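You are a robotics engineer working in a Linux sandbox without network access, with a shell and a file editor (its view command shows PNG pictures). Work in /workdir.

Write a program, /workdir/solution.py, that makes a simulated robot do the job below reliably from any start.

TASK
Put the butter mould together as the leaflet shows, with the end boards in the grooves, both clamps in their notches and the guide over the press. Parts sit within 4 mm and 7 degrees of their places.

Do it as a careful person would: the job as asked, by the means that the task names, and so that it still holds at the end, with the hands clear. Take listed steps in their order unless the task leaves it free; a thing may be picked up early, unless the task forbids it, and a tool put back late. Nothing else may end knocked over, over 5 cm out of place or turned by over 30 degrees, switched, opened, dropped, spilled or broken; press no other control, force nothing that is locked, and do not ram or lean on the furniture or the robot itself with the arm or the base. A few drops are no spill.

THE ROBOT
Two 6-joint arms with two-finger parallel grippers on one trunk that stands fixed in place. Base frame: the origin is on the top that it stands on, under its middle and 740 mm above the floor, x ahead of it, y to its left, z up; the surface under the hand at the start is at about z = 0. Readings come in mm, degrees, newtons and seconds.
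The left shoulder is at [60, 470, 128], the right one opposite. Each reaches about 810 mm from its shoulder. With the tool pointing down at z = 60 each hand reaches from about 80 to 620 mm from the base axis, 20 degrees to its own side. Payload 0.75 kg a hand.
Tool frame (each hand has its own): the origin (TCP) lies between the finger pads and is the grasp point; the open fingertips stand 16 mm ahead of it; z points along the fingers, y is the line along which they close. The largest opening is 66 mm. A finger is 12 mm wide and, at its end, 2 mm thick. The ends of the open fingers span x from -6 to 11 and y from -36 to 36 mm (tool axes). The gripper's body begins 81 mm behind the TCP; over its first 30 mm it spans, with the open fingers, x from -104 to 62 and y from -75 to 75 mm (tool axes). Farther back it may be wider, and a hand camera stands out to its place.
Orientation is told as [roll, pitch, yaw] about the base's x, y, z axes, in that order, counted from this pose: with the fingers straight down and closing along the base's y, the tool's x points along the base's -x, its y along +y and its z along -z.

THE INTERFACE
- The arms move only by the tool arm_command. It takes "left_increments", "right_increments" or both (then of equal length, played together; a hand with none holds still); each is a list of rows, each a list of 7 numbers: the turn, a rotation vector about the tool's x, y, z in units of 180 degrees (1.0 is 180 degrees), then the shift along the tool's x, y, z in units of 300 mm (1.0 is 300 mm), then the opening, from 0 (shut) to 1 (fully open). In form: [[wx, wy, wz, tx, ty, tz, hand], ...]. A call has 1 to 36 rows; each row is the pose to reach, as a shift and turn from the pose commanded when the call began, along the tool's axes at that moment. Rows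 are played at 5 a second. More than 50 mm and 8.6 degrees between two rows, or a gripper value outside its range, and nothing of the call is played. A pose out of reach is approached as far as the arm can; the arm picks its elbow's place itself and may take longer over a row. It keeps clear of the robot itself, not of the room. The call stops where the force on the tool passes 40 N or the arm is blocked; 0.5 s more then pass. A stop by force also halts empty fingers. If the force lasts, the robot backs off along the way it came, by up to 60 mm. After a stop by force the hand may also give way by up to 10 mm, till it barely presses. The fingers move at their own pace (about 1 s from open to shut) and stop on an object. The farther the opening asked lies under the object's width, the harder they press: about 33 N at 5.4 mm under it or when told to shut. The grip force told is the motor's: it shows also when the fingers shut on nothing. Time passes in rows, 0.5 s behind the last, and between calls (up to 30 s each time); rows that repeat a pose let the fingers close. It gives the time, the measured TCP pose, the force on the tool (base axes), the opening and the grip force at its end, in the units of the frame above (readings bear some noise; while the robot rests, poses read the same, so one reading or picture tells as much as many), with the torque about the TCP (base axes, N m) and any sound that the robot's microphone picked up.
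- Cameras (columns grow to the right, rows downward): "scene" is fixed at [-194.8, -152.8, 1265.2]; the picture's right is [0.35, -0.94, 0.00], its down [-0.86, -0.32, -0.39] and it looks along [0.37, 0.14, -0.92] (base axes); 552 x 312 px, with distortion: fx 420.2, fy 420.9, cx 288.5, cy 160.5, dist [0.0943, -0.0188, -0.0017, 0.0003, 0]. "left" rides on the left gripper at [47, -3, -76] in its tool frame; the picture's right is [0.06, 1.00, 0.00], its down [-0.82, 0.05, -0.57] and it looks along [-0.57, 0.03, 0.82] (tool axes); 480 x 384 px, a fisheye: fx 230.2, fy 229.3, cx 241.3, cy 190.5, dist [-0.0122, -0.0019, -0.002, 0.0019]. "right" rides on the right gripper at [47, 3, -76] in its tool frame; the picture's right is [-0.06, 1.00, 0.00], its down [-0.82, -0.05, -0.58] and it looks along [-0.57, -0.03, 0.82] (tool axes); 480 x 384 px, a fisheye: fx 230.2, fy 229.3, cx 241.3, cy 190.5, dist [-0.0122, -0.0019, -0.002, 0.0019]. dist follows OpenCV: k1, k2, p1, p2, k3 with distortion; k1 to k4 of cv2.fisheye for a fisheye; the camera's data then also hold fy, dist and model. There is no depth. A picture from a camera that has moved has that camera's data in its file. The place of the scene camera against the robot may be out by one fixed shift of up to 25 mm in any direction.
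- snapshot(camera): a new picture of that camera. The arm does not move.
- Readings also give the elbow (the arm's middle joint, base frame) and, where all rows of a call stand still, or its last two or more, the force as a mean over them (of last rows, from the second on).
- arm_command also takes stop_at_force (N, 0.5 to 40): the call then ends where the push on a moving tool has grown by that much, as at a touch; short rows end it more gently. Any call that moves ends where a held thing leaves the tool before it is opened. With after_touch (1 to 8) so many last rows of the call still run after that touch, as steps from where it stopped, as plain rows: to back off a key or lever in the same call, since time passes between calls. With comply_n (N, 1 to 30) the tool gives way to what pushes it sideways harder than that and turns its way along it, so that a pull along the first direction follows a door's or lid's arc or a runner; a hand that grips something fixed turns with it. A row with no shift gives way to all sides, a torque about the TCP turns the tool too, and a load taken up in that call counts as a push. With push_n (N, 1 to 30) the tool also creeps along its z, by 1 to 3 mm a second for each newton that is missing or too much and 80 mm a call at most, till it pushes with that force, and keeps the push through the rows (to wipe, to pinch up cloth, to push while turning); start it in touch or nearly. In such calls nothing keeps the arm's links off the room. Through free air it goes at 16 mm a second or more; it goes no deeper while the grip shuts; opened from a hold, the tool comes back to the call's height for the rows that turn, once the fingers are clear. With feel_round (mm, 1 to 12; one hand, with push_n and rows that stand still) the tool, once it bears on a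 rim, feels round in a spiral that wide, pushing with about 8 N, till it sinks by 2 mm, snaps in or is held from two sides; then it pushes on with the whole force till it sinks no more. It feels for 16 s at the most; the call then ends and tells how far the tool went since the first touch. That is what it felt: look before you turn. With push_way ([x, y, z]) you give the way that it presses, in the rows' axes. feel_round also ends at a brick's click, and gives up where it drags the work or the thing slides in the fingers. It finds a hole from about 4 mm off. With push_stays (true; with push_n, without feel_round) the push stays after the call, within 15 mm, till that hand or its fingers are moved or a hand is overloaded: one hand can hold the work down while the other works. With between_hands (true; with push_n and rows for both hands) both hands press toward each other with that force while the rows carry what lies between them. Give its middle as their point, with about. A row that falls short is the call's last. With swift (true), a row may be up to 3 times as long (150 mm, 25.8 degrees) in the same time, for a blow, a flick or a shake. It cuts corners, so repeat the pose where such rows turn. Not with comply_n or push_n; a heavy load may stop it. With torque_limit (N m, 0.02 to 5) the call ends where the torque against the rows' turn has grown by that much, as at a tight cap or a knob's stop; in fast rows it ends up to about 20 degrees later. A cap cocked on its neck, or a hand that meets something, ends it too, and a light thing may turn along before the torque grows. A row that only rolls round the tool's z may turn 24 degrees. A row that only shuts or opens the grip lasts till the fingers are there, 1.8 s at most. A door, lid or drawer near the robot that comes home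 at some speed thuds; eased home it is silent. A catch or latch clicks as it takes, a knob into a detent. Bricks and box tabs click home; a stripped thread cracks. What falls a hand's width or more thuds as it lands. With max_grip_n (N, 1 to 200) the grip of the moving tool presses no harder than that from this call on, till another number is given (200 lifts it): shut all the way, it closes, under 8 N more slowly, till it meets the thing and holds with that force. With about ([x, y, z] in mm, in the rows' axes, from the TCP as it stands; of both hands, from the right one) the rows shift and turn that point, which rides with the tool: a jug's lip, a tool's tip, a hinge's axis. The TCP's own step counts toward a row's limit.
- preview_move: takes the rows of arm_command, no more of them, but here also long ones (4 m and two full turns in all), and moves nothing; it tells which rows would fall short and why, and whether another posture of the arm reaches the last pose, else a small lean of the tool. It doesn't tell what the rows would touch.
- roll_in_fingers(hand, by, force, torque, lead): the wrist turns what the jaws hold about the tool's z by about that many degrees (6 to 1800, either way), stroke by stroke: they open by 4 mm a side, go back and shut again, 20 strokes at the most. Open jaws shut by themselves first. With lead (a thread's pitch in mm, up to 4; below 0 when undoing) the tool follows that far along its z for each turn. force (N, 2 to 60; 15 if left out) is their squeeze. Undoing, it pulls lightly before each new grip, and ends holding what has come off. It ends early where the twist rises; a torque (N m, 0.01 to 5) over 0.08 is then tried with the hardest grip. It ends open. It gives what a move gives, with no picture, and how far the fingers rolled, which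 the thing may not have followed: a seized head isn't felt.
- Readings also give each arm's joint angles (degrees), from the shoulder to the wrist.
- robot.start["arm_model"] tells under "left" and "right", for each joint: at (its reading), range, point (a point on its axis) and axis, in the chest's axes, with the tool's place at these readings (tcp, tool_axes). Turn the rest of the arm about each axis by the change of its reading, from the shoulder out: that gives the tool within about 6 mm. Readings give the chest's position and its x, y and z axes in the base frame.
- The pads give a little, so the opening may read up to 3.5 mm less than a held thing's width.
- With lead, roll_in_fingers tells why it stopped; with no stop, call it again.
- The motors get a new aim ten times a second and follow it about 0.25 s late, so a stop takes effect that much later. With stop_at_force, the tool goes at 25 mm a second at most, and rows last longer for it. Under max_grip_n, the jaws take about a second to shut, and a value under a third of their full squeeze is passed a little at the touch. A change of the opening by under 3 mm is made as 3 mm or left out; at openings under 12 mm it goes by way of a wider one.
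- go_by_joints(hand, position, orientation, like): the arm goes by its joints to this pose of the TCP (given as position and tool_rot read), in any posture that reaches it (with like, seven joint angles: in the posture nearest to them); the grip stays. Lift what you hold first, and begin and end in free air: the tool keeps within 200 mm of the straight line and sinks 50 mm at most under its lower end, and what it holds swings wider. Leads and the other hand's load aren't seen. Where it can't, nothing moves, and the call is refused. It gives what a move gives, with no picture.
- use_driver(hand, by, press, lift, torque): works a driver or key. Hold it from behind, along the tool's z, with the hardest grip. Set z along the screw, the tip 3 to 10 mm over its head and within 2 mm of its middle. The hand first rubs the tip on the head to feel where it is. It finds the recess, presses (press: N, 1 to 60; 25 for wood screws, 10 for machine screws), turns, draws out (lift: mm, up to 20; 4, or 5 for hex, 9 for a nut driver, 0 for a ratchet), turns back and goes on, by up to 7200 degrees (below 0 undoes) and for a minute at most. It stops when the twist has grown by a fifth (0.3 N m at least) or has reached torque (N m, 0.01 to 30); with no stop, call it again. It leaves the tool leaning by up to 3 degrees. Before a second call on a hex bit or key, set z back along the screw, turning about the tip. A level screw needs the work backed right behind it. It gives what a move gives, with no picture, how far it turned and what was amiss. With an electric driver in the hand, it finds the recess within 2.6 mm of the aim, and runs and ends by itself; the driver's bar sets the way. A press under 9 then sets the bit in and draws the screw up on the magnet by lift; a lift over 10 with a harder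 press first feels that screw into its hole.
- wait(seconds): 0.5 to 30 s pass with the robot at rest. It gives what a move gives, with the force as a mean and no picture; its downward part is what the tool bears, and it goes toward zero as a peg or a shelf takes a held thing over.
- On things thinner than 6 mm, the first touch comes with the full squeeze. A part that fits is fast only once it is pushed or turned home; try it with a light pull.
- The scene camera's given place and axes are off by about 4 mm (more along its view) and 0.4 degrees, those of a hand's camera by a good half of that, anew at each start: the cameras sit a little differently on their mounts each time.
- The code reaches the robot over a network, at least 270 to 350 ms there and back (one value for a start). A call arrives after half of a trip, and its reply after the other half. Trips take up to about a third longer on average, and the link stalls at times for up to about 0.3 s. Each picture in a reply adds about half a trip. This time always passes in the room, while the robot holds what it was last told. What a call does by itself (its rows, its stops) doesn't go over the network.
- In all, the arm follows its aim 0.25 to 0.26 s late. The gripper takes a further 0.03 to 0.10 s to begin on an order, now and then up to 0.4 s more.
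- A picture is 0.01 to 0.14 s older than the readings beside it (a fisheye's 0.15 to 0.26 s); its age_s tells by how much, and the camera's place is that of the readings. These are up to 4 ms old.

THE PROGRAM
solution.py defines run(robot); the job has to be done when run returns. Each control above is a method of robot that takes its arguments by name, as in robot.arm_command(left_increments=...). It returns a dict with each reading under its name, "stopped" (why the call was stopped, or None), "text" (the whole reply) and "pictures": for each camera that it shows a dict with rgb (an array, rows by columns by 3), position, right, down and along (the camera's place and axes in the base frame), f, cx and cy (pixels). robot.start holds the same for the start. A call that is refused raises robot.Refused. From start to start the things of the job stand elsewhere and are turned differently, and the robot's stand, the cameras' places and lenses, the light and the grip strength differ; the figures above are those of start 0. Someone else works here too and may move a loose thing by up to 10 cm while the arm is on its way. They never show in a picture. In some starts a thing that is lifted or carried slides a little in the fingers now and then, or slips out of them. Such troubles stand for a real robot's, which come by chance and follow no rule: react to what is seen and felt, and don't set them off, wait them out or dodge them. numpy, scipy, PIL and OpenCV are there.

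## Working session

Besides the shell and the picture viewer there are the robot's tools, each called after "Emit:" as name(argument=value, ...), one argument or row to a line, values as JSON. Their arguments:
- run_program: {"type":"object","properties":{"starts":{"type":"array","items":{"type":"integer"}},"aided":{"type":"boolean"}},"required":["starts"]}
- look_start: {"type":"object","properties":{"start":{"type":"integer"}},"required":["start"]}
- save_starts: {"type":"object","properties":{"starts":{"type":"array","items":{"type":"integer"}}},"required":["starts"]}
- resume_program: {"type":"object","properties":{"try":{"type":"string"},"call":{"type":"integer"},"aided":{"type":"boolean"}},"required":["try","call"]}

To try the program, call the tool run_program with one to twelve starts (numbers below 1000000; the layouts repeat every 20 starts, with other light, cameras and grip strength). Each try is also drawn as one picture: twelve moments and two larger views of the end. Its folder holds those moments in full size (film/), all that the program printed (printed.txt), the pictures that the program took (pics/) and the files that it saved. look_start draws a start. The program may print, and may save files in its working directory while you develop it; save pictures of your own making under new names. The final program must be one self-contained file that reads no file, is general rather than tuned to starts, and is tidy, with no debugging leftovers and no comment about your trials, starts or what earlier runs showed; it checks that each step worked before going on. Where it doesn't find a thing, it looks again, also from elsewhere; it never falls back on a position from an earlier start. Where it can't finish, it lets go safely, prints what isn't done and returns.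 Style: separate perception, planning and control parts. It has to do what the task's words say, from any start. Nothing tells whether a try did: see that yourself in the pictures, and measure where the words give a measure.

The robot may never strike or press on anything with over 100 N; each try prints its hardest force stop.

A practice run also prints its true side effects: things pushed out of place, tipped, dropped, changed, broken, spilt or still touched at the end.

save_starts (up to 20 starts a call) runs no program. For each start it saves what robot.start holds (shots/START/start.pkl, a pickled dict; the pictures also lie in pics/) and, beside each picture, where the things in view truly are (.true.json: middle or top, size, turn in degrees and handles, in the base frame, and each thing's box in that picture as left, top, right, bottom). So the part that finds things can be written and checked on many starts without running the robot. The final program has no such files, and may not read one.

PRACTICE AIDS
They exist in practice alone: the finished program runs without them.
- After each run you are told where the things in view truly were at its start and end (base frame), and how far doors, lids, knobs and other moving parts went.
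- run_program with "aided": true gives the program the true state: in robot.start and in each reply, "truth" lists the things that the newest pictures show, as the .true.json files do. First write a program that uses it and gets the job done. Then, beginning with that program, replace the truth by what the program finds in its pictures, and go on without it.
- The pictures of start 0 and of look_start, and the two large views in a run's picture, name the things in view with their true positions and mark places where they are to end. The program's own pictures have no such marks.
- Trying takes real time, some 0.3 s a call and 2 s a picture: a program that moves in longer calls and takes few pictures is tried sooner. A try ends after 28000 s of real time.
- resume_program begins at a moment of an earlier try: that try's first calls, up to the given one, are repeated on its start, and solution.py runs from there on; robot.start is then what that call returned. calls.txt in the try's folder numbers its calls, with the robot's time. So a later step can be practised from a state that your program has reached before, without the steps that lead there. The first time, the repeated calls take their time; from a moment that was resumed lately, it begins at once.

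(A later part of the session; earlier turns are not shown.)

```bash
cd /workdir; cat src/p3*.py src/p4*.py
```

```text
# ======================================================================================
# Perception: cameras and the fit of shapes to the edges in a picture
# ======================================================================================

GAMMA = 2.2


def tones(rgb):
    """Log brightness and two log colour ratios: their steps don't depend on the light."""
    log = np.log(np.maximum(np.asarray(rgb, np.float32), 0) + 8.0)
    return np.stack([log @ np.float32([0.35, 0.5, 0.15]), log[..., 0] - log[..., 1], log[..., 1] - log[..., 2]], -1)


PALETTE = tones(list(COLOURS.values()))


class Camera:
    """A picture with its lens and the pose that it is believed to have been taken from."""

    def __init__(self, name, picture):
        self.name = name
        self.light = cv2.GaussianBlur((np.asarray(picture["rgb"], np.float32) / 255) ** GAMMA, (0, 0), 0.6)
        self.rgb = 255 * self.light ** (1 / GAMMA)
        self.focal = np.array([picture["f"], picture.get("fy", picture["f"])], float)
        self.centre = np.array([picture["cx"], picture["cy"]], float)
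        self.lens = np.array(picture.get("dist", np.zeros(5)), float)
        self.fisheye = picture.get("model") == "fisheye"
        axes = np.array([picture["right"], picture["down"], picture["along"]], float).T
        self.told = pose(picture["position"], Rotation.from_matrix(axes).as_matrix())
        self.frame = self.told.copy()
        self.usable = np.ones(self.rgb.shape[:2], np.uint8)
        self.usable[:2], self.usable[-2:], self.usable[:, :2], self.usable[:, -2:] = 0, 0, 0, 0
        if self.fisheye:
            rows, columns = np.indices(self.usable.shape)
            self.usable[(np.hypot(columns - self.centre[0], rows - self.centre[1]) > 1.05 * self.focal[0])
                        | (rows > self.centre[1] + 0.6 * self.focal[1])] = 0

    def hide(self, points, margin):
        """Leave out what a convex thing covers, and some pixels round it."""
        hull = cv2.convexHull(np.rint(self.project(points)).astype(np.int32))
        cv2.fillConvexPoly(self.usable, hull, 0)
        cv2.polylines(self.usable, [hull], True, 0, 2 * margin)

    def rays(self, pixels):
        """Directions in the room that pixels look along."""
        angles = np.linspace(0.0, 1.45 if self.fisheye else 0.9, 60)
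        fan = apply(self.frame, 100 * np.stack([np.sin(angles), 0 * angles, np.cos(angles)], 1))
        offsets = (pixels - self.centre) / self.focal
        angle = np.interp(np.linalg.norm(offsets, axis=1), (self.project(fan)[:, 0] - self.centre[0]) / self.focal[0], angles)
        return np.hstack([unit(offsets) * np.sin(angle)[:, None], np.cos(angle)[:, None]]) @ self.frame[:3, :3].T

    def project(self, points):
        local = apply(inverse(self.frame), points)
        k = self.lens
        if self.fisheye:
            radius = np.hypot(local[..., 0], local[..., 1]) + 1e-9
            angle = np.minimum(np.arctan2(radius, local[..., 2]), 1.6)
            bent = angle * np.polyval([k[3], k[2], k[1], k[0], 1.0], angle ** 2)
            return self.centre + self.focal * local[..., :2] * (bent / radius)[..., None]
        x, y = np.moveaxis(np.clip(local[..., :2] / np.maximum(local[..., 2:], 1.0), -1.5, 1.5), -1, 0)
        square = x * x + y * y
        gain = np.polyval([k[4], k[1], k[0], 1.0], square)
        return self.centre + self.focal * np.stack([x * gain + 2 * k[2] * x * y + k[3] * (square + 2 * x * x),
                                                    y * gain + k[2] * (square + 2 * y * y) + 2 * k[3] * x * y], -1)

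    def sample(self, pixels, image=None):
        """The amount of light (or an image's values) at pixels (rows by columns by 2)."""
        return cv2.remap(self.light if image is None else image, pixels.astype(np.float32), None,
                         cv2.INTER_LINEAR if image is None else cv2.INTER_NEAREST)


class Body:
    """One of the things, somewhere in the room."""

    def __init__(self, name, frame):
        self.name, self.kind, self.frame = name, kind_of(name), frame
        self.shape = SHAPES[self.kind]

    @property
    def middle(self):
        return apply(self.frame, self.shape.middle)


def cast(bodies, origin, rays):
    """Distance, normal and material of what each ray meets first; the table lies behind it all."""
    depth = np.where(rays[:, 2] < -1e-6, -(origin[2] + 1.0) / np.minimum(rays[:, 2], -1e-6), 1e5)
    normals, material = np.tile((0.0, 0.0, 1.0), (len(rays), 1)), np.full(len(rays), MATERIALS.index("table"))
    for body in bodies:
        rotation = body.frame[:3, :3]
        hit, normal, stuff = body.shape.cast(apply(inverse(body.frame), origin), rays @ rotation)
        nearer = hit < depth
        depth[nearer], normals[nearer], material[nearer] = hit[nearer], normal[nearer] @ rotation.T, stuff[nearer]
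    return depth, normals, material


class Outline:
    """The edge points of one body that should show in a picture, and the edges found beside them."""

    STEP = 0.5                                     # pixels between the samples across an edge
    CLUTTER = 0.25                                 # how well a point matches by chance
    CHANCE = np.array([0.30, 0.09, 0.13])          # how far a tone step may differ from the model's
    SHADOW = np.array([1.0, -0.15, -0.3])          # wood gets richer in colour as it gets darker

    def __init__(self, camera, body, scene, limit=420):
        self.body = body
        self._visible(camera, body, scene, limit)
        self.count = len(self.points)

    def _visible(self, camera, body, scene, limit):
        shape, eye = body.shape, camera.frame[:3, 3]
        facing = np.einsum("ijk,ik->ij", shape.normals, apply(inverse(body.frame), eye) - shape.points) > 0
        index = np.flatnonzero(facing.any(1))
        points = apply(body.frame, shape.points[index])
        pixels = camera.project(points)
        keep = camera.sample(pixels[None], camera.usable)[0] > 0
        keep &= ~(shape.curved[index] & facing[index].all(1))
        index, points = index[keep][:3 * limit], points[keep][:3 * limit]
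        ranges = np.linalg.norm(points - eye, axis=1)
        keep = cast(scene, eye, unit(points - eye))[0] > ranges - 0.6
        index, points, ranges = index[keep][:limit], points[keep][:limit], ranges[keep][:limit]
        tangents = shape.tangents[index] @ body.frame[:3, :3].T
        sideways = np.cross(unit(points - eye), tangents)
        pixel = unit(sideways) * (ranges / camera.focal[0])[:, None]
        rays = unit(points + np.array([-1.8, -0.1, 0.1, 1.8])[:, None, None] * pixel - eye)
        depth, normals, material = (each.reshape(4, len(points), *each.shape[1:]) for each in cast(scene, eye, rays.reshape(-1, 3)))
        spots = depth[..., None] * rays
        own, whole = (self._step(spots[pair], normals[pair], material[pair]) for pair in ([1, 2], [0, 3]))
        size = np.linalg.norm(whole / self.CHANCE, axis=1)
        keep = (size > 0.5) & (np.linalg.norm(sideways, axis=1) > 0.25)
        keep &= np.einsum("ij,ij->i", own, whole / self.CHANCE ** 2) > 0.5 * size ** 2
        span = spots[3] - spots[0]
        hollow = (np.einsum("ij,ij->i", span, normals[0]) > 0.05) & (np.einsum("ij,ij->i", span, normals[3]) < -0.05)
        hollow &= np.linalg.norm(span, axis=1) < 12 * np.linalg.norm(pixel, axis=1) + 2
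        self.info = dict(index=index[keep], size=size[keep], hollow=hollow[keep], material=material[[0, 3]][:, keep], normals=normals[[0, 3]][:, keep], spots=spots[[0, 3]][:, keep] + eye, ranges=ranges[keep], own=(np.abs(depth[1:3] - ranges).min(0))[keep])
        self.points, self.step = points[keep], whole[keep]
        self.stray = np.where(hollow, 0.5, np.clip(0.3 / np.maximum(size, 0.1), 0.04, 0.5))[keep]
        self.pixels = camera.project(self.points)
        self.along = unit(camera.project(self.points + 0.1 * tangents[keep]) - self.pixels)
        self.across = self.along[:, ::-1] * [1.0, -1.0]
        side = camera.project(self.points + pixel[keep]) - self.pixels
        self.across *= np.sign(np.einsum("ij,ij->i", self.across, side))[:, None]
        moved = camera.project(self.points + 0.1 * np.eye(3)[:, None]) - self.pixels
        self.gain = np.einsum("kij,ij->ik", moved, self.across) / 0.1

    def _step(self, spots, normals, material):
        """The step in tone between two surfaces: steep ones and those that lie deeper are darker."""
        light = np.log(0.74 + 0.26 * normals[..., 2]) - 0.22 * np.minimum((spots[..., 2].max(0) - spots[..., 2]) / 15, 1.0)
        tone = PALETTE[material] + light[..., None] * self.SHADOW
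        return tone[1] - tone[0]

    def search(self, camera, reach):
        """Offsets and weights of the best edges across each point."""
        pad = 4
        half = int(reach / self.STEP) + pad
        offsets = np.arange(-half, half + 1) * self.STEP
        line = self.pixels[:, None] + offsets[None, :, None] * self.across[:, None]
        profile = np.mean([camera.sample(line + k * self.along[:, None]) for k in (-1.2, 0.0, 1.2)], axis=0)
        slope = np.linalg.norm(profile[:, 2:] - profile[:, :-2], axis=2)
        before, here, after = slope[:, pad - 2:-pad], slope[:, pad - 1:-pad + 1], slope[:, pad:-pad + 2]
        tone = tones(255 * profile ** (1 / GAMMA))
        seen = tone[:, 2 * pad:] - tone[:, :-2 * pad]
        model = self.step[:, None]
        scale = np.clip((seen * model / self.CHANCE ** 2).sum(2) / ((model / self.CHANCE) ** 2).sum(2), 0.45, 1.5)
        misfit = (((seen - scale[..., None] * model) / self.CHANCE) ** 2).sum(2)
        size = ((seen / self.CHANCE) ** 2).sum(2)
        weight = np.exp(-0.5 * misfit / (1.0 + 0.08 * size)) * size / (size + 0.35) * here / (here + 0.03 * profile[:, pad:-pad].mean(2) + 0.002)
        weight *= (here >= before) & (here > after) & (camera.sample(line[:, pad:-pad], camera.usable) > 0)
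        exact = offsets[pad:-pad] + self.STEP * 0.5 * (after - before) / np.maximum(2 * here - before - after, 1e-6)
        best = np.argsort(-weight, axis=1)[:, :max(3, int(reach / 3))]
        self.weights = np.take_along_axis(weight, best, 1)
        self.offsets = np.where(self.weights > 0, np.take_along_axis(exact, best, 1), 0.0)

    def jacobian(self, pivot):
        """Pixels across each edge for a twist of the body about a pivot."""
        return np.hstack([self.gain, np.cross(self.points - pivot, self.gain)])

    def match(self, width=1.0):
        """How well each point lies on an edge of the right kind, from 0 to 1."""
        near = self.weights * np.exp(-0.5 * (self.offsets / width) ** 2)
        return np.minimum(near.max(1) / 0.3, 1.0)


class Fit:
    """Moves a camera and some bodies, within their joint covariance, till their edges fit the picture.

    The state is the camera's twist about a pivot, then each body's twist about its middle. Held bodies
    ride with the camera. Afterwards quality tells for each body what share of its edge points was
    found, and shown how many of them there are.
    """

    POINTS_PER_READING = 12.0                      # neighbouring edge points share their errors

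    def __init__(self, camera, pivot, bodies, prior, scene, held=()):
        self.camera, self.pivot, self.bodies, self.scene, self.held = camera, pivot, bodies, scene, held
        self.information, self.covariance, self.state = np.linalg.inv(prior), prior, np.zeros(len(prior))
        self.starts = [camera.frame] + [body.frame for body in bodies]
        self.grips = [inverse(camera.frame) @ body.frame for body in held]
        self.random = np.random.default_rng(1)
        if self._linearise():
            swing = np.sqrt(np.einsum("ij,jk,ik->i", self.jacobian, prior, self.jacobian))
            self._run(float(np.clip(3.0 * np.percentile(swing, 85), 3.0, 60.0)))
        else:
            self._seek(3.0)
        self.shown = {o.body.name: o.count for o in self.outlines}
        self.trust = {o.body.name: -np.log(o.stray).sum() for o in self.outlines}
        self.found = {o.body.name: -np.log(o.stray) @ o.match() if o.count else 0.0 for o in self.outlines}
        self.merit = self._score(np.zeros(len(prior)), 0.8) if len(self.jacobian) else 0.0

    def quality(self, *names):
        """The share of these bodies' edge points that were found, the plain ones counting more."""
        return sum(self.found[name] for name in names) / (sum(self.trust[name] for name in names) + 1e-6)

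    def _run(self, reach):
        reaches = [reach / 2.3 ** k for k in range(4) if reach / 2.3 ** k > 4.0] + [3.0, 3.0]
        for reach in reaches:
            self._seek(reach)
            step = self._search(reach) if reach > 4 else np.zeros(len(self.state))
            self._set(self.state + self._refine(step, (1.5, 1.0, 0.7) if reach > 4 else (1.0, 0.7, 0.5, 0.5)))
            if not self._linearise():
                break
        self._seek(3.0)

    def _set(self, state):
        self.state = state
        self.camera.frame = nudged(self.starts[0], state[:6], self.pivot)
        carried = self.camera.frame @ inverse(self.starts[0])
        for body, grip in zip(self.held, self.grips):
            body.frame = self.camera.frame @ grip
        for k, body in enumerate(self.bodies, 1):
            body.frame = nudged(self.starts[k], state[6 * k:6 * k + 6], apply(self.starts[k], body.shape.middle))
            if body in self.held:
                body.frame = carried @ body.frame

    def _linearise(self):
        self.outlines = [Outline(self.camera, body, self.scene) for body in self.bodies]
        blocks = []
        for k, outline in enumerate(self.outlines, 1):
            block = np.zeros((outline.count, len(self.state)))
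            if outline.count:
                block[:, 6 * k:6 * k + 6] = outline.jacobian(outline.body.middle)
                if outline.body not in self.held:
                    block[:, :6] = -outline.jacobian(self.pivot + self.state[:3])
            blocks.append(block)
        self.jacobian = np.vstack(blocks)
        return len(self.jacobian) >= 12

    def _seek(self, reach):
        seen = [outline for outline in self.outlines if outline.count]
        for outline in seen:
            outline.search(self.camera, reach)
        if seen:
            self.offsets, self.stray = np.vstack([o.offsets for o in seen]), np.concatenate([o.stray for o in seen])
            self.weights = np.vstack([o.weights for o in seen]) * (1 - self.stray[:, None]) / Outline.CLUTTER

    def _near(self, step, width):
        misses = self.offsets - (self.jacobian @ step)[:, None]
        return misses, self.weights * np.exp(-0.5 * (misses / width) ** 2)

    def _score(self, step, width):
        state = self.state + step
        found = np.log(self._near(step, width)[1].max(1) + self.stray).sum()
        return found / self.POINTS_PER_READING - 0.5 * state @ self.information @ state

    def _refine(self, step, widths):
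        for width in widths:
            misses, near = self._near(step, width)
            share = near / (near.sum(1) + self.stray)[:, None]
            gain = 1.0 / (self.POINTS_PER_READING * (0.45 * width) ** 2)
            normal = gain * (self.jacobian.T * share.sum(1)) @ self.jacobian + self.information
            pull = gain * self.jacobian.T @ (share * misses).sum(1) - self.information @ (self.state + step)
            step = step + np.linalg.solve(normal, pull)
        self.covariance = np.linalg.inv(normal)
        return step

    def _search(self, reach, draws=500, tries=6):
        """The best of many random steps, each drawn onto the nearest edges."""
        rows = self.random.permutation(len(self.jacobian))[:400]
        width = max(1.5, reach / 8)
        grid = np.arange(-int(reach) - 3, int(reach) + 4)
        near = self.weights[rows, :, None] * np.exp(-0.5 * ((self.offsets[rows, :, None] - grid) / width) ** 2)
        table = np.log1p(near.max(1) / self.stray[rows, None])
        table[:, [0, -1]] = 0.0
        limited = np.linalg.inv(self.information + self.jacobian.T @ self.jacobian / len(self.jacobian) * 4 / reach ** 2)
        root = np.linalg.cholesky(limited)
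        steps = np.zeros((1, len(self.state)))
        for size in (1.0, 0.5, 0.25):
            parents = steps[np.arange(draws) % len(steps)]
            steps = np.vstack([steps, parents + size * self.random.standard_normal(parents.shape) @ root.T])
            columns = np.clip(np.rint(steps @ self.jacobian[rows].T).astype(int) - grid[0], 0, len(grid) - 1)
            steps = steps[np.argsort(-table[np.arange(len(rows)), columns].sum(1))[:25]]
        starts = [np.zeros(len(self.state))] + list(steps[::4][:tries])
        ends = [self._refine(step, (1.5 * width, width, width, 1.5, 1.0)) for step in starts]
        return max(ends, key=lambda step: self._score(step, 1.0))



# ======================================================================================
# Perception: what is believed about the things and about the errors of the arms and cameras
# ======================================================================================

class FixedMount:
    """The scene camera: its true pose is the told one, nudged by an unknown twist."""

    def __init__(self):
        self.doubt, self.errors = spread(11.0, 0.4), np.zeros(6)

    def camera(self, told, errors):
        return nudged(told, errors)

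    def pivot(self, told):
        return told[:3, 3] + self.errors[:3]


class HandMount:
    """An arm with its camera: how their true poses follow from the joint readings.

    The errors are the joints' offsets and three twists: of the shoulder, of the camera on the hand,
    and a small remainder at the tool, which holds only near the posture where it was seen.
    """

    SHOULDER, CAMERA, REMAINDER = slice(6, 12), slice(12, 18), slice(18, 24)
    REMAINDER_DOUBT = spread(0.6, 0.15)

    def __init__(self, side, tool_to_camera):
        self.side, self.tool_to_camera, self.errors = side, tool_to_camera, np.zeros(24)
        self.doubt = block_diag(np.diag(np.radians([1.3, 1.0, 1.0, 2.8, 2.2, 3.8]) ** 2),
                                spread(3.0, 0.35), spread(1.8, 0.25), self.REMAINDER_DOUBT)

    def _shoulder(self, errors):
        return nudged(np.eye(4), errors[self.SHOULDER], shoulder(self.side))

    def tool(self, joints, errors=None):
        errors = self.errors if errors is None else errors
        return (self._shoulder(errors) @ tool_pose(self.side, joints + np.degrees(errors[:6]))
                @ motion(errors[self.REMAINDER]))

    def joints(self, tool):
        """The readings at which the tool truly has this pose."""
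        ideal = inverse(self._shoulder(self.errors)) @ tool @ inverse(motion(self.errors[self.REMAINDER]))
        return joint_angles(self.side, ideal) - np.degrees(self.errors[:6])

    def lens(self, errors=None):
        """The camera's pose in the tool's frame."""
        return self.tool_to_camera @ motion((self.errors if errors is None else errors)[self.CAMERA])

    def joints_of(self, told):
        return joint_angles(self.side, told @ inverse(self.tool_to_camera))

    def camera(self, told, errors):
        return self.tool(self.joints_of(told), errors) @ self.lens(errors)

    def pivot(self, told):
        return self.tool(self.joints_of(told))[:3, 3]


class Belief:
    """Places of the things and errors of the mounts, under one covariance (a Kalman filter)."""

    def __init__(self, mounts):
        self.mounts, self.bodies = mounts, {}
        self.held = {}                             # for a hand: (name, pose in its camera's frame)
        blocks = {**{name: mount.doubt for name, mount in mounts.items()}, **{name: np.eye(6) for name in NAMES}}
        self.doubt = block_diag(*blocks.values())
        ends = np.cumsum([len(block) for block in blocks.values()])
        self.rows = {name: np.arange(end - len(block), end) for (name, block), end in zip(blocks.items(), ends)}

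    def __getitem__(self, name):
        return self.bodies[name]

    def others(self, *names):
        return [body for name, body in self.bodies.items() if name not in names]

    def save(self):
        return ({name: body.frame for name, body in self.bodies.items()},
                {name: mount.errors for name, mount in self.mounts.items()}, dict(self.held), self.doubt.copy())

    def restore(self, saved):
        frames, errors, held, doubt = saved
        self.held = dict(held)
        self.bodies, self.doubt = {name: Body(name, frame) for name, frame in frames.items()}, doubt.copy()
        for name, mount in self.mounts.items():
            mount.errors = errors[name]

    def put(self, name, frame, doubt):
        """Begin anew with a thing's place."""
        rows = self.rows[name]
        self.bodies[name] = Body(name, frame)
        self.doubt[rows], self.doubt[:, rows] = 0.0, 0.0
        self.doubt[np.ix_(rows, rows)] = doubt

    def _lever(self, name, carrier):
        """The twist of a thing for a twist of another one that carries it."""
        link = np.eye(6)
        link[:3, 3:] = np.cross(np.eye(3), self[name].middle - self[carrier].middle).T
        return link

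    def attach(self, name, frame, carrier, doubt):
        """Begin anew with the place of a thing that sits in another one."""
        self.put(name, frame, np.zeros((6, 6)))
        link = np.eye(len(self.doubt))
        link[np.ix_(self.rows[name], self.rows[carrier])] = self._lever(name, carrier)
        self.doubt = link @ self.doubt @ link.T
        self.loosen([name], doubt)

    def loosen(self, names, doubt):
        """Allow that these things have moved together, by a twist about the first one's middle."""
        link = np.zeros((len(self.doubt), 6))
        for name in names:
            link[self.rows[name]] = self._lever(name, names[0])
        self.doubt += link @ doubt @ link.T

    def fade(self, side, kept):
        """Keep only a share of what is known about an arm's local remainder."""
        mount, scale = self.mounts[side], np.ones(len(self.doubt))
        rows = self.rows[side][mount.REMAINDER]
        scale[rows] = kept
        mount.errors = mount.errors * scale[self.rows[side]]
        self.doubt *= np.outer(scale, scale)
        self.doubt[np.ix_(rows, rows)] += (1 - kept ** 2) * mount.REMAINDER_DOUBT

    def unsettle(self, side, doubt):
        """Allow that an arm is farther from its believed pose than was thought."""
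        rows = self.rows[side][self.mounts[side].REMAINDER]
        self.doubt[np.ix_(rows, rows)] += doubt

    def aim(self, camera):
        """Give the camera, and what its hand holds, the believed pose."""
        mount = self.mounts[camera.name]
        camera.frame = mount.camera(camera.told, mount.errors)
        if camera.name in self.held:
            name, grip = self.held[camera.name]
            rows, axes = self.rows[name], np.kron(np.eye(2), (camera.frame @ grip @ inverse(self[name].frame))[:3, :3])
            self.doubt[rows] = axes @ self.doubt[rows]
            self.doubt[:, rows] = self.doubt[:, rows] @ axes.T
            self[name].frame = camera.frame @ grip

    def observe(self, camera, names):
        """Take in what a picture's edges tell about these things and the camera. Returns the fit."""
        mount, bodies = self.mounts[camera.name], [self[name] for name in names]
        self.aim(camera)
        start, pivot = camera.frame, mount.pivot(camera.told)
        link = np.zeros((6 + 6 * len(names), len(self.doubt)))
        for row, step in zip(self.rows[camera.name], 1e-4 * np.eye(len(mount.errors))):
            change = mount.camera(camera.told, mount.errors + step) @ inverse(start)
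            link[:6, row] = 1e4 * np.concatenate([apply(change, pivot) - pivot, twist_between(np.eye(4), change)[3:]])
        for k, name in enumerate(names, 1):
            link[6 * k:6 * k + 6, self.rows[name]] = np.eye(6)
        prior = link @ self.doubt @ link.T + block_diag(*[spread(0.02, 0.005)] * (1 + len(names)))
        held = [self[self.held[camera.name][0]]] if camera.name in self.held else []
        fit = Fit(camera, pivot, bodies, prior, self.others(), held)
        for body in held:
            self.held[camera.name] = (body.name, inverse(camera.frame) @ body.frame)
        gain = self.doubt @ link.T @ np.linalg.inv(prior)
        self.doubt -= gain @ (prior - fit.covariance) @ gain.T
        self.doubt = (self.doubt + self.doubt.T) / 2
        change = gain @ fit.state
        for body in self.others(*names):
            body.frame = nudged(body.frame, change[self.rows[body.name]], body.middle)
        for name, each in self.mounts.items():
            each.errors = each.errors + change[self.rows[name]]
        self._absorb(mount, camera, link[:6, self.rows[camera.name]], pivot)
        return fit

    @staticmethod
    def _absorb(mount, camera, link, pivot):
        """Large changes aren't quite linear: adjust the errors till they give the fitted camera pose."""
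        for _ in range(2):
            rest = camera.frame @ inverse(mount.camera(camera.told, mount.errors))
            twist = np.concatenate([apply(rest, pivot) - pivot, twist_between(np.eye(4), rest)[3:]])
            mount.errors = mount.errors + mount.doubt @ link.T @ np.linalg.solve(link @ mount.doubt @ link.T, twist)
```

```bash
cd /workdir; cat src/p5*.py src/p6*.py
```

```text
# ======================================================================================
# Perception: finding the things by their colours and keeping track of them
# ======================================================================================

WORK_AREA = np.array([(70.0, -470.0), (600.0, 470.0)])
ON_ITS_SIDE = turn("x", 90)


def resting_poses(kind):
    """The ways a thing may stand or lie on z = 0, each with the turn after which it looks the same."""
    shape = SHAPES[kind]
    poses = [(np.eye(4), 360 if kind == "side" else 180)]
    if kind == "clamp":
        poses.append((shift(0, shape.middle[2], shape.high[1]) @ ON_ITS_SIDE, 360))
    return poses


def colour_evidence(camera, bodies, material):
    """For every pixel: how much likelier it shows this material than what is expected there (-1 to 1)."""
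    step = 2 if camera.fisheye else 1
    seen = tones(camera.rgb[::step, ::step])
    pixels = step * np.indices(seen.shape[:2])[::-1].reshape(2, -1).T
    rays, eye = camera.rays(pixels), camera.frame[:3, 3]
    depth, _, expected = cast(bodies, eye, rays)
    spots = (eye + depth[:, None] * rays)[:, :2]
    usable = camera.usable[::step, ::step].ravel() > 0
    inside = usable & ((spots > WORK_AREA[0]) & (spots < WORK_AREA[1])).all(1)
    if inside.sum() < 200:
        return np.zeros(camera.usable.shape, np.float32)
    palette, flat = PALETTE, seen.reshape(-1, 3)
    errors = (flat - palette[expected])[inside]
    flat = flat - np.median(errors[errors[:, 0] >= np.median(errors[:, 0])], axis=0)

    def misfit(tone):
        allowed = [0.38, 0.03, 0.045] + [0.0, 0.25, 0.25] * np.abs(tone - palette[MATERIALS.index("table")])
        return np.minimum((((flat - tone + [0.2, 0.0, 0.0]) / allowed) ** 2).sum(1), 10.0)

    evidence = np.clip((misfit(palette[expected]) - misfit(palette[MATERIALS.index(material)])) / 5, -1, 1) * usable
    evidence = cv2.GaussianBlur(evidence.reshape(seen.shape[:2]).astype(np.float32), (0, 0), 0.8)
    return cv2.resize(evidence, camera.usable.shape[::-1], interpolation=cv2.INTER_LINEAR)


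def likely_places(camera, bodies, kind, area, count=4):
    """The places where most of a thing's colour shows, as (share from -1 to 1, frame), the best first."""
    shape = SHAPES[kind]
    evidence = colour_evidence(camera, bodies, "felt" if kind == "mat" else MATERIALS[shape.material[0]])
    step = 12.0 if kind == "mat" else 6.0
    spots = np.stack(np.meshgrid(*(np.arange(low, high, step) for low, high in area.T), [0.0]), -1).reshape(-1, 3)
    for mat in (body for body in bodies if body.kind == "mat"):
        spots[:, 2] = MAT_TOP * (np.abs(apply(inverse(mat.frame), spots)[:, :2]) < MAT_HALF).all(1)
    if kind != "mat":
        near = cv2.dilate(evidence, np.ones((9, 9), np.uint8) if not camera.fisheye else np.ones((31, 31), np.uint8))
        spots = spots[camera.sample(camera.project(spots + (0, 0, shape.middle[2] / 2))[None], near)[0] > 0.3]
    if not len(spots):
        return []
    skin = shape.skin[np.random.default_rng(0).permutation(len(shape.skin))[:150 if kind == "mat" else 70]]
    frames, scores = [], []
    for rest, period in resting_poses(kind):
        for yaw in range(-24, 25, 3) if kind == "mat" else range(0, period, 10):
            frames.append(turn("z", yaw) @ rest)
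            scores.append(camera.sample(camera.project(spots[:, None] + apply(frames[-1], skin)), evidence).mean(1))
    scores, places = np.array(scores), []
    for flat in np.argsort(-scores, axis=None)[:600]:
        turned, spot = np.unravel_index(flat, scores.shape)
        frame = pose(spots[spot]) @ frames[turned]
        own = apply(frame, skin)
        if any(np.linalg.norm(own.mean(0) - apply(other, skin).mean(0)) < 20 and abs(lean(frame) - lean(other)) < 45
               and abs(wrap(heading(frame) - heading(other), 360 if lean(frame) > 45 or kind == "side" else 180)) < 25
               for _, other in places):
            continue
        if all(body.shape.gap(apply(inverse(body.frame), own)) > -5 for body in bodies if body.kind != "mat"):
            places.append((float(scores[turned, spot]), frame))
            if len(places) == count:
                break
    return places


class Eyes:
    """Takes pictures and keeps the belief in step with them."""

    MATCHED = 0.55                                 # the share of edge points that confirms a place
    SURE = 0.8                                     # with this share no other place is looked for
    SURPRISE = 2.5                                 # the merit by which a less likely story has to be better
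    ENOUGH = 25                                    # so many edge points must show to judge by

    def __init__(self, robot, belief):
        self.robot, self.belief = robot, belief
        self.firm = set()                          # things confirmed by a hand's camera
        self.seated = {}                           # for each filled seat: the part in it
        self.last_told = {}
        self.last = {}

    def group(self, name):
        """The things that move with this one."""
        mould = ["base", *self.seated.values()]
        return mould if name in mould else [name]

    def picture(self, name, opening=None):
        camera = Camera(name, self.robot.snapshot(camera=name)["pictures"][name])
        if name in SIDES:
            self.prepare(camera, opening)
        self.belief.aim(camera)
        return camera

    def prepare(self, camera, opening):
        """Leave out the hand's own fingers, and allow for the way it has come since its last picture."""
        mount = self.belief.mounts[camera.name]
        camera.frame = mount.lens()
        for corners, _ in FINGER_PIECES:
            lines = np.linspace(corners[:, None], corners[None], 7).reshape(-1, 3)
            for points in finger_points(opening, lines):
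                camera.hide(points, 6)
        mm, degrees = distance(self.last_told.get(camera.name, camera.told), camera.told)
        self.belief.fade(camera.name, 0.93 * math.exp(-mm / 150 - degrees / 60))
        self.last_told[camera.name] = camera.told

    def find_mat(self, camera):
        """Find the mat, with the boards in its racks, in a picture of the scene."""
        belief, saved = self.belief, self.belief.save()
        for _, frame in likely_places(camera, [], "mat", np.array([(180.0, -160.0), (470.0, 160.0)]), 3):
            belief.put("mat", frame, spread(0.1, 0.02))
            for kind, racks in (("side", SIDE_RACKS), ("end", END_RACKS)):
                for number, rack in enumerate(racks, 1):
                    belief.put(f"{kind} {number}", frame @ rack, spread((1.0, 0.4, 0.2), (0.2, 0.05, 0.3)))
            belief.loosen(list(belief.bodies), spread((16.0, 16.0, 0.1), (0.02, 0.02, 2.0)))
            if belief.observe(camera, list(belief.bodies)).quality("mat") > 0.4:
                self.firm = set(belief.bodies)
                return True
            belief.restore(saved)
        return False

    def find(self, camera, name, around=None, radius=130.0):
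        """Search a picture for a thing, everywhere or round a point. If it isn't found nothing changes."""
        belief, saved, best, kind = self.belief, self.belief.save(), (0.0, None), kind_of(name)
        area = WORK_AREA if around is None else np.clip(around[:2] + [[-radius], [radius]], *WORK_AREA)
        belief.aim(camera)
        for share, frame in likely_places(camera, belief.others(name), kind, area):
            if share < 0.12:
                break
            belief.put(name, frame, spread(0.2, 0.1))
            belief.loosen([name], self.doubt_at_rest(name, 5.0, 5.0))
            fit = belief.observe(camera, [name])
            merit = fit.quality(name) ** 2 * (share + 0.3)
            if fit.quality(name) > self.MATCHED and fit.shown[name] >= self.ENOUGH and merit > best[0]:
                best = (merit, belief.save())
            belief.restore(saved)
        if best[1] is None:
            return False
        belief.restore(best[1])
        belief.loosen([name], self.doubt_at_rest(name, 2.0, 2.0))
        self.firm.discard(name)
        return True

    def doubt_at_rest(self, name, mm, degrees):
        """A thing on a level surface can only slide and turn; across the mat's edge it may also lean."""
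        body = self.belief[name]
        beyond = (np.abs(apply(inverse(self.belief["mat"].frame) @ body.frame, body.shape.corners)[:, :2]) - MAT_HALF).max(1)
        if beyond.min() < 8 and beyond.max() > -8 and len(self.group(name)) == 1:
            return spread((mm, mm, 0.5 * mm), (0.5 * degrees, 0.5 * degrees, degrees))
        return spread((mm, mm, 0.06 * mm), (0.03 * degrees, 0.03 * degrees, degrees))

    def track(self, camera, wanted=None):
        """Update the belief from a hand's picture, above all about a wanted thing and about what is held.

        Returns, for each thing that should show well in it, whether it is where it is believed to be.
        """
        belief = self.belief
        belief.aim(camera)
        held = belief.held.get(camera.name, [None])[0]
        for body in belief.others("mat"):
            belief.loosen([body.name], spread(0.1, 0.06))
        shown = {body.name: Outline(camera, body, belief.others(), 60).count for body in belief.others(held)}
        names = [name for name in shown if shown[name] >= 6]
        target = [name for name in self.group(wanted) if name in names]
        verdict = self._anchor(camera, [name for name in names if name in self.firm and name not in target])
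        if held:
            tool = camera.frame @ inverse(belief.mounts[camera.name].lens())
            roll = 2.0 if kind_of(held) in ("press", "guide") else 0.1
            verdict.update(self._follow(camera, [held], [spread((0.3, 0.05, 0.3), (roll / 4, 0.3, 0.05), tool),
                                                         spread((4.0, 0.2, 5.0), (roll, 4.0, roll), tool)]))
        if target:
            moves = [self.doubt_at_rest(self.group(wanted)[0], mm, 0.7 * mm) for mm in (0.3, 3.0, 10.0)]
            verdict.update(self._follow(camera, target, moves))
        for name in names:
            if name not in self.firm and name not in target and shown[name] >= 40:
                verdict.update(self._follow(camera, [name], [self.doubt_at_rest(name, 1.5, 1.5)]))
        belief.aim(camera)
        return verdict

    def _judge(self, fit, names):
        return {name: fit.quality(name) > self.MATCHED for name in names if fit.shown[name] >= self.ENOUGH}

    def _anchor(self, camera, names):
        """Fix the camera by the things that are known well, leaving out those that don't match."""
        belief, saved = self.belief, self.belief.save()
        if not names:
            return {}
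        fit = belief.observe(camera, names)
        verdict = self._judge(fit, names)
        if all(verdict.values()):
            return verdict
        best = (0.0, saved)
        good = [name for name in names if verdict.get(name, True)]
        for subset, widened in ((good, False), (names, True), (["mat"], True)):
            belief.restore(saved)
            if widened:
                belief.unsettle(camera.name, spread(6.0, 2.5))
            if subset and set(subset) <= set(names):
                fit = belief.observe(camera, subset)
                if fit.quality(*subset) > self.MATCHED and fit.merit - self.SURPRISE * widened > best[0]:
                    best = (fit.merit - self.SURPRISE * widened, belief.save())
                    verdict.update(self._judge(fit, subset))
        belief.restore(best[1])
        return verdict

    def _follow(self, camera, names, moves):
        """Fit things that may have moved together, under each allowance for that, and keep the best fit."""
        belief, saved, fits = self.belief, self.belief.save(), []
        for rank, move in enumerate(moves):
            if rank < 2 or max(fit.quality(*names) for _, fit, _ in fits) < self.SURE:
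                belief.loosen(self.group(names[0]), move)
                fit = belief.observe(camera, names)
                fits.append((fit.merit - self.SURPRISE * rank, fit, belief.save()))
                belief.restore(saved)
        _, fit, fitted = max(fits, key=lambda each: each[0])
        self.last[names[0]] = " ".join("%.0f:%.2f" % (m, f.quality(*names)) for m, f, _ in fits)
        if sum(fit.shown.values()) < self.ENOUGH:
            return {}
        if fit.quality(*names) < self.MATCHED:
            return {name: False for name in names}
        belief.restore(fitted)
        if sum(fit.shown.values()) > 2 * self.ENOUGH:
            self.firm.update(names)
        return {names[0]: True, **self._judge(fit, names)}

    # ---- what the hands do to the things

    def grab(self, side, name, tool, hold):
        """The fingers have shut on a thing, drawing it to their middle."""
        belief = self.belief
        grip = inverse(tool) @ belief[name].frame
        belief.held[side] = (name, inverse(belief.mounts[side].lens()) @ shift(y=-(grip @ hold)[1, 3]) @ grip)
        roll = 1.5 if kind_of(name) in ("press", "guide") else 0.4
        belief.put(name, belief[name].frame, spread((1.0, 1.2, 1.0), (roll, 1.0, 1.0), tool))

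    def release(self, side, tool):
        """The fingers have let go of their thing, which stays about where it was."""
        belief = self.belief
        name, grip = belief.held.pop(side)
        belief.put(name, tool @ belief.mounts[side].lens() @ grip, spread(2.0, 2.0))
        self.firm.discard(name)

    def seat(self, name, seat, frame):
        """A part has gone into its seat, and from now on moves with the mould."""
        self.belief.attach(name, frame, "base", spread((0.6, 0.6, 0.25), (0.4, 0.15, 0.4), frame))
        self.seated[seat] = name
        self.firm.add(name)

    def disturb(self):
        """Allow that a touch has shifted the mould, and the parts within their play."""
        mould = self.group("base")
        self.belief.loosen(mould, spread((1.0, 1.0, 0.2), (0.15, 0.15, 0.6)))
        for part in mould[1:]:
            self.belief.loosen([part], spread((0.3, 0.3, 0.05), 0.12))
# ======================================================================================
# Control: moving a soft arm
# ======================================================================================

class Trouble(Exception):
    """A step didn't work out; what is said tells why."""


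def read_pose(reply, side):
    rotation = Rotation.from_euler("xyz", reply[side + "_tool_rot"], degrees=True).as_matrix()
    return pose(reply[side + "_position"], rotation) @ DOWN


class Arm:
    """Moves one arm to true poses.

    A joint stops short of its command by its friction, so the command leads in the way the joint is
    going. What is still missing after a move through free air is added to the next commands.
    """

    FRICTION = np.array([0.18, 0.75, 0.2, 0.1, 0.15, 0.18])
    SMALLEST = np.array([0.07, 0.3, 0.12, 0.12, 0.12, 0.12])

    def __init__(self, robot, side, mount):
        self.robot, self.side, self.mount = robot, side, mount
        self.opening, self.lead, self.sag = FULL_OPENING, np.zeros(6), np.zeros(6)
        self._read(robot.start)
        self.command = tool_pose(side, self.joints)

    @property
    def tool(self):
        return self.mount.tool(self.joints)

    def _read(self, reply):
        self.joints = joint_angles(self.side, read_pose(reply, self.side))
        self.width = reply[self.side + "_grip_width"]

    def _play(self, poses, **options):
        """Command the poses, one a row. If the robot ends the call early, its command is where it stands."""
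        for first in range(0, len(poses), 36):
            steps = [inverse(self.command) @ each for each in poses[first:first + 36]]
            rows = [[*Rotation.from_matrix(step[:3, :3]).as_rotvec() / np.pi, *step[:3, 3] / 300,
                     self.opening / FULL_OPENING] for step in steps]
            reply = self.robot.arm_command(**{self.side + "_increments": np.array(rows).tolist()}, **options)
            self._read(reply)
            self.command = poses[first:first + 36][-1]
            if reply["stopped"] or "out of reach" in reply["text"]:
                self.command, self.lead = tool_pose(self.side, self.joints - self.sag), np.zeros(6)
                raise Trouble(f"the {self.side} arm was stopped: {reply['stopped'] or 'out of reach'}")

    def follow(self, path, touching=False):
        """Pass through joint positions, a row for each."""
        poses, previous = [], self.joints
        moving = np.abs(np.array(path) - self.joints).max(0) > self.SMALLEST
        for joints in path:
            change = np.where(moving, joints - previous, 0.0)
            self.lead = np.clip(self.lead + change / 0.08, -1.0, 1.0)
            if touching:
                self.lead[1] = 1.0
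            last, goal = poses[-1] if poses else self.command, tool_pose(self.side, joints + self.lead * self.FRICTION - self.sag)
            mm, degrees = distance(last, goal)
            poses += between(last, goal, int(max(mm / 48, degrees / 8.3)) + 1)
            previous = joints
        far = np.abs(path[-1] - self.joints).max() > 3.0
        self._play(poses + poses[-1:])
        if not touching:
            self.sag = np.clip(self.sag + (0.8 if far else 0.5) * (self.joints - path[-1]), -3.0, 3.0)

    def line(self, start, goal, step):
        """Joint positions along a straight way between two tool poses."""
        mm, degrees = distance(start, goal)
        return [self.mount.joints(each) for each in between(start, goal, int(max(mm / step, 5 * degrees / step)) + 1)]

    def move(self, goal, step=8.0, touching=False):
        """Go straight to a tool pose, at so many mm a row."""
        path = self.line(self.tool, goal, step)
        if min(map(slack, path)) < min(-4.0, slack(self.joints) - 0.5):
            raise Trouble(f"the {self.side} arm can't reach there")
        self.follow(path, touching)

    def wiggle(self, tool, axes, size):
        """Go to and fro about a tool pose, along and across the level axes of a frame."""
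        ways = [(1, 0), (1, 0), (0, 0), (-1, 0), (-1, 0), (0, 0), (0, 1), (0, 1), (0, 0), (0, -1), (0, -1), (0, 0)]
        self.follow([self.mount.joints(pose(size * axes[:3, :2] @ way) @ tool) for way in ways], touching=True)

    def raised(self, tool, height):
        """The tool pose that much higher, drawn in toward the shoulder as far as the arm needs."""
        inward = unit((shoulder(self.side) - tool[:3, 3]) * (1, 1, 0))
        for way in range(0, 200, 4):
            higher = pose(way * inward + (0, 0, height)) @ tool
            joints = self.mount.joints(higher)
            if joints[2] > 26 and joints[4] < 121:
                break
        return higher

    def travel(self, goal, cruise, step=40.0):
        """Go to a tool pose by way of a height: up, across by the joints, and down."""
        ends = []
        for tool in (self.tool, goal):
            rise = max(cruise - tool[2, 3], 0.0)
            ends.append([self.mount.joints(self.raised(tool, rise * k / 6) if k and rise else tool) for k in range(7)])
        corners = np.array([self.joints] + ends[0][1:] + ends[1][::-1])
        speeds = np.array([9.0, 9.0, 9.0, 6.0, 6.0, 5.2])
        length = np.concatenate([[0.0], np.cumsum(np.linalg.norm(np.diff(corners, axis=0) * speeds, axis=1) + 1e-6)])
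        count = int(length[-1] / step) + 3
        pace = np.minimum(np.minimum(np.arange(count) + 1.0, count - np.arange(count)), 3.0)
        way = np.cumsum(pace) / pace.sum() * length[-1]
        self.follow(list(np.array([np.interp(way, length, column) for column in corners.T]).T))

    def relax(self):
        """Stop pressing on whatever the tool touches."""
        self.lead = np.zeros(6)
        goal = tool_pose(self.side, self.joints - self.sag)
        self._play(between(self.command, goal, int(distance(self.command, goal)[0] / 10) + 1))

    def set_opening(self, opening):
        """Open or shut the fingers, and wait till they are there."""
        rows = 2 + int(abs(opening - self.width) / 13)
        self.opening = opening
        self._play([self.command] * rows)
```

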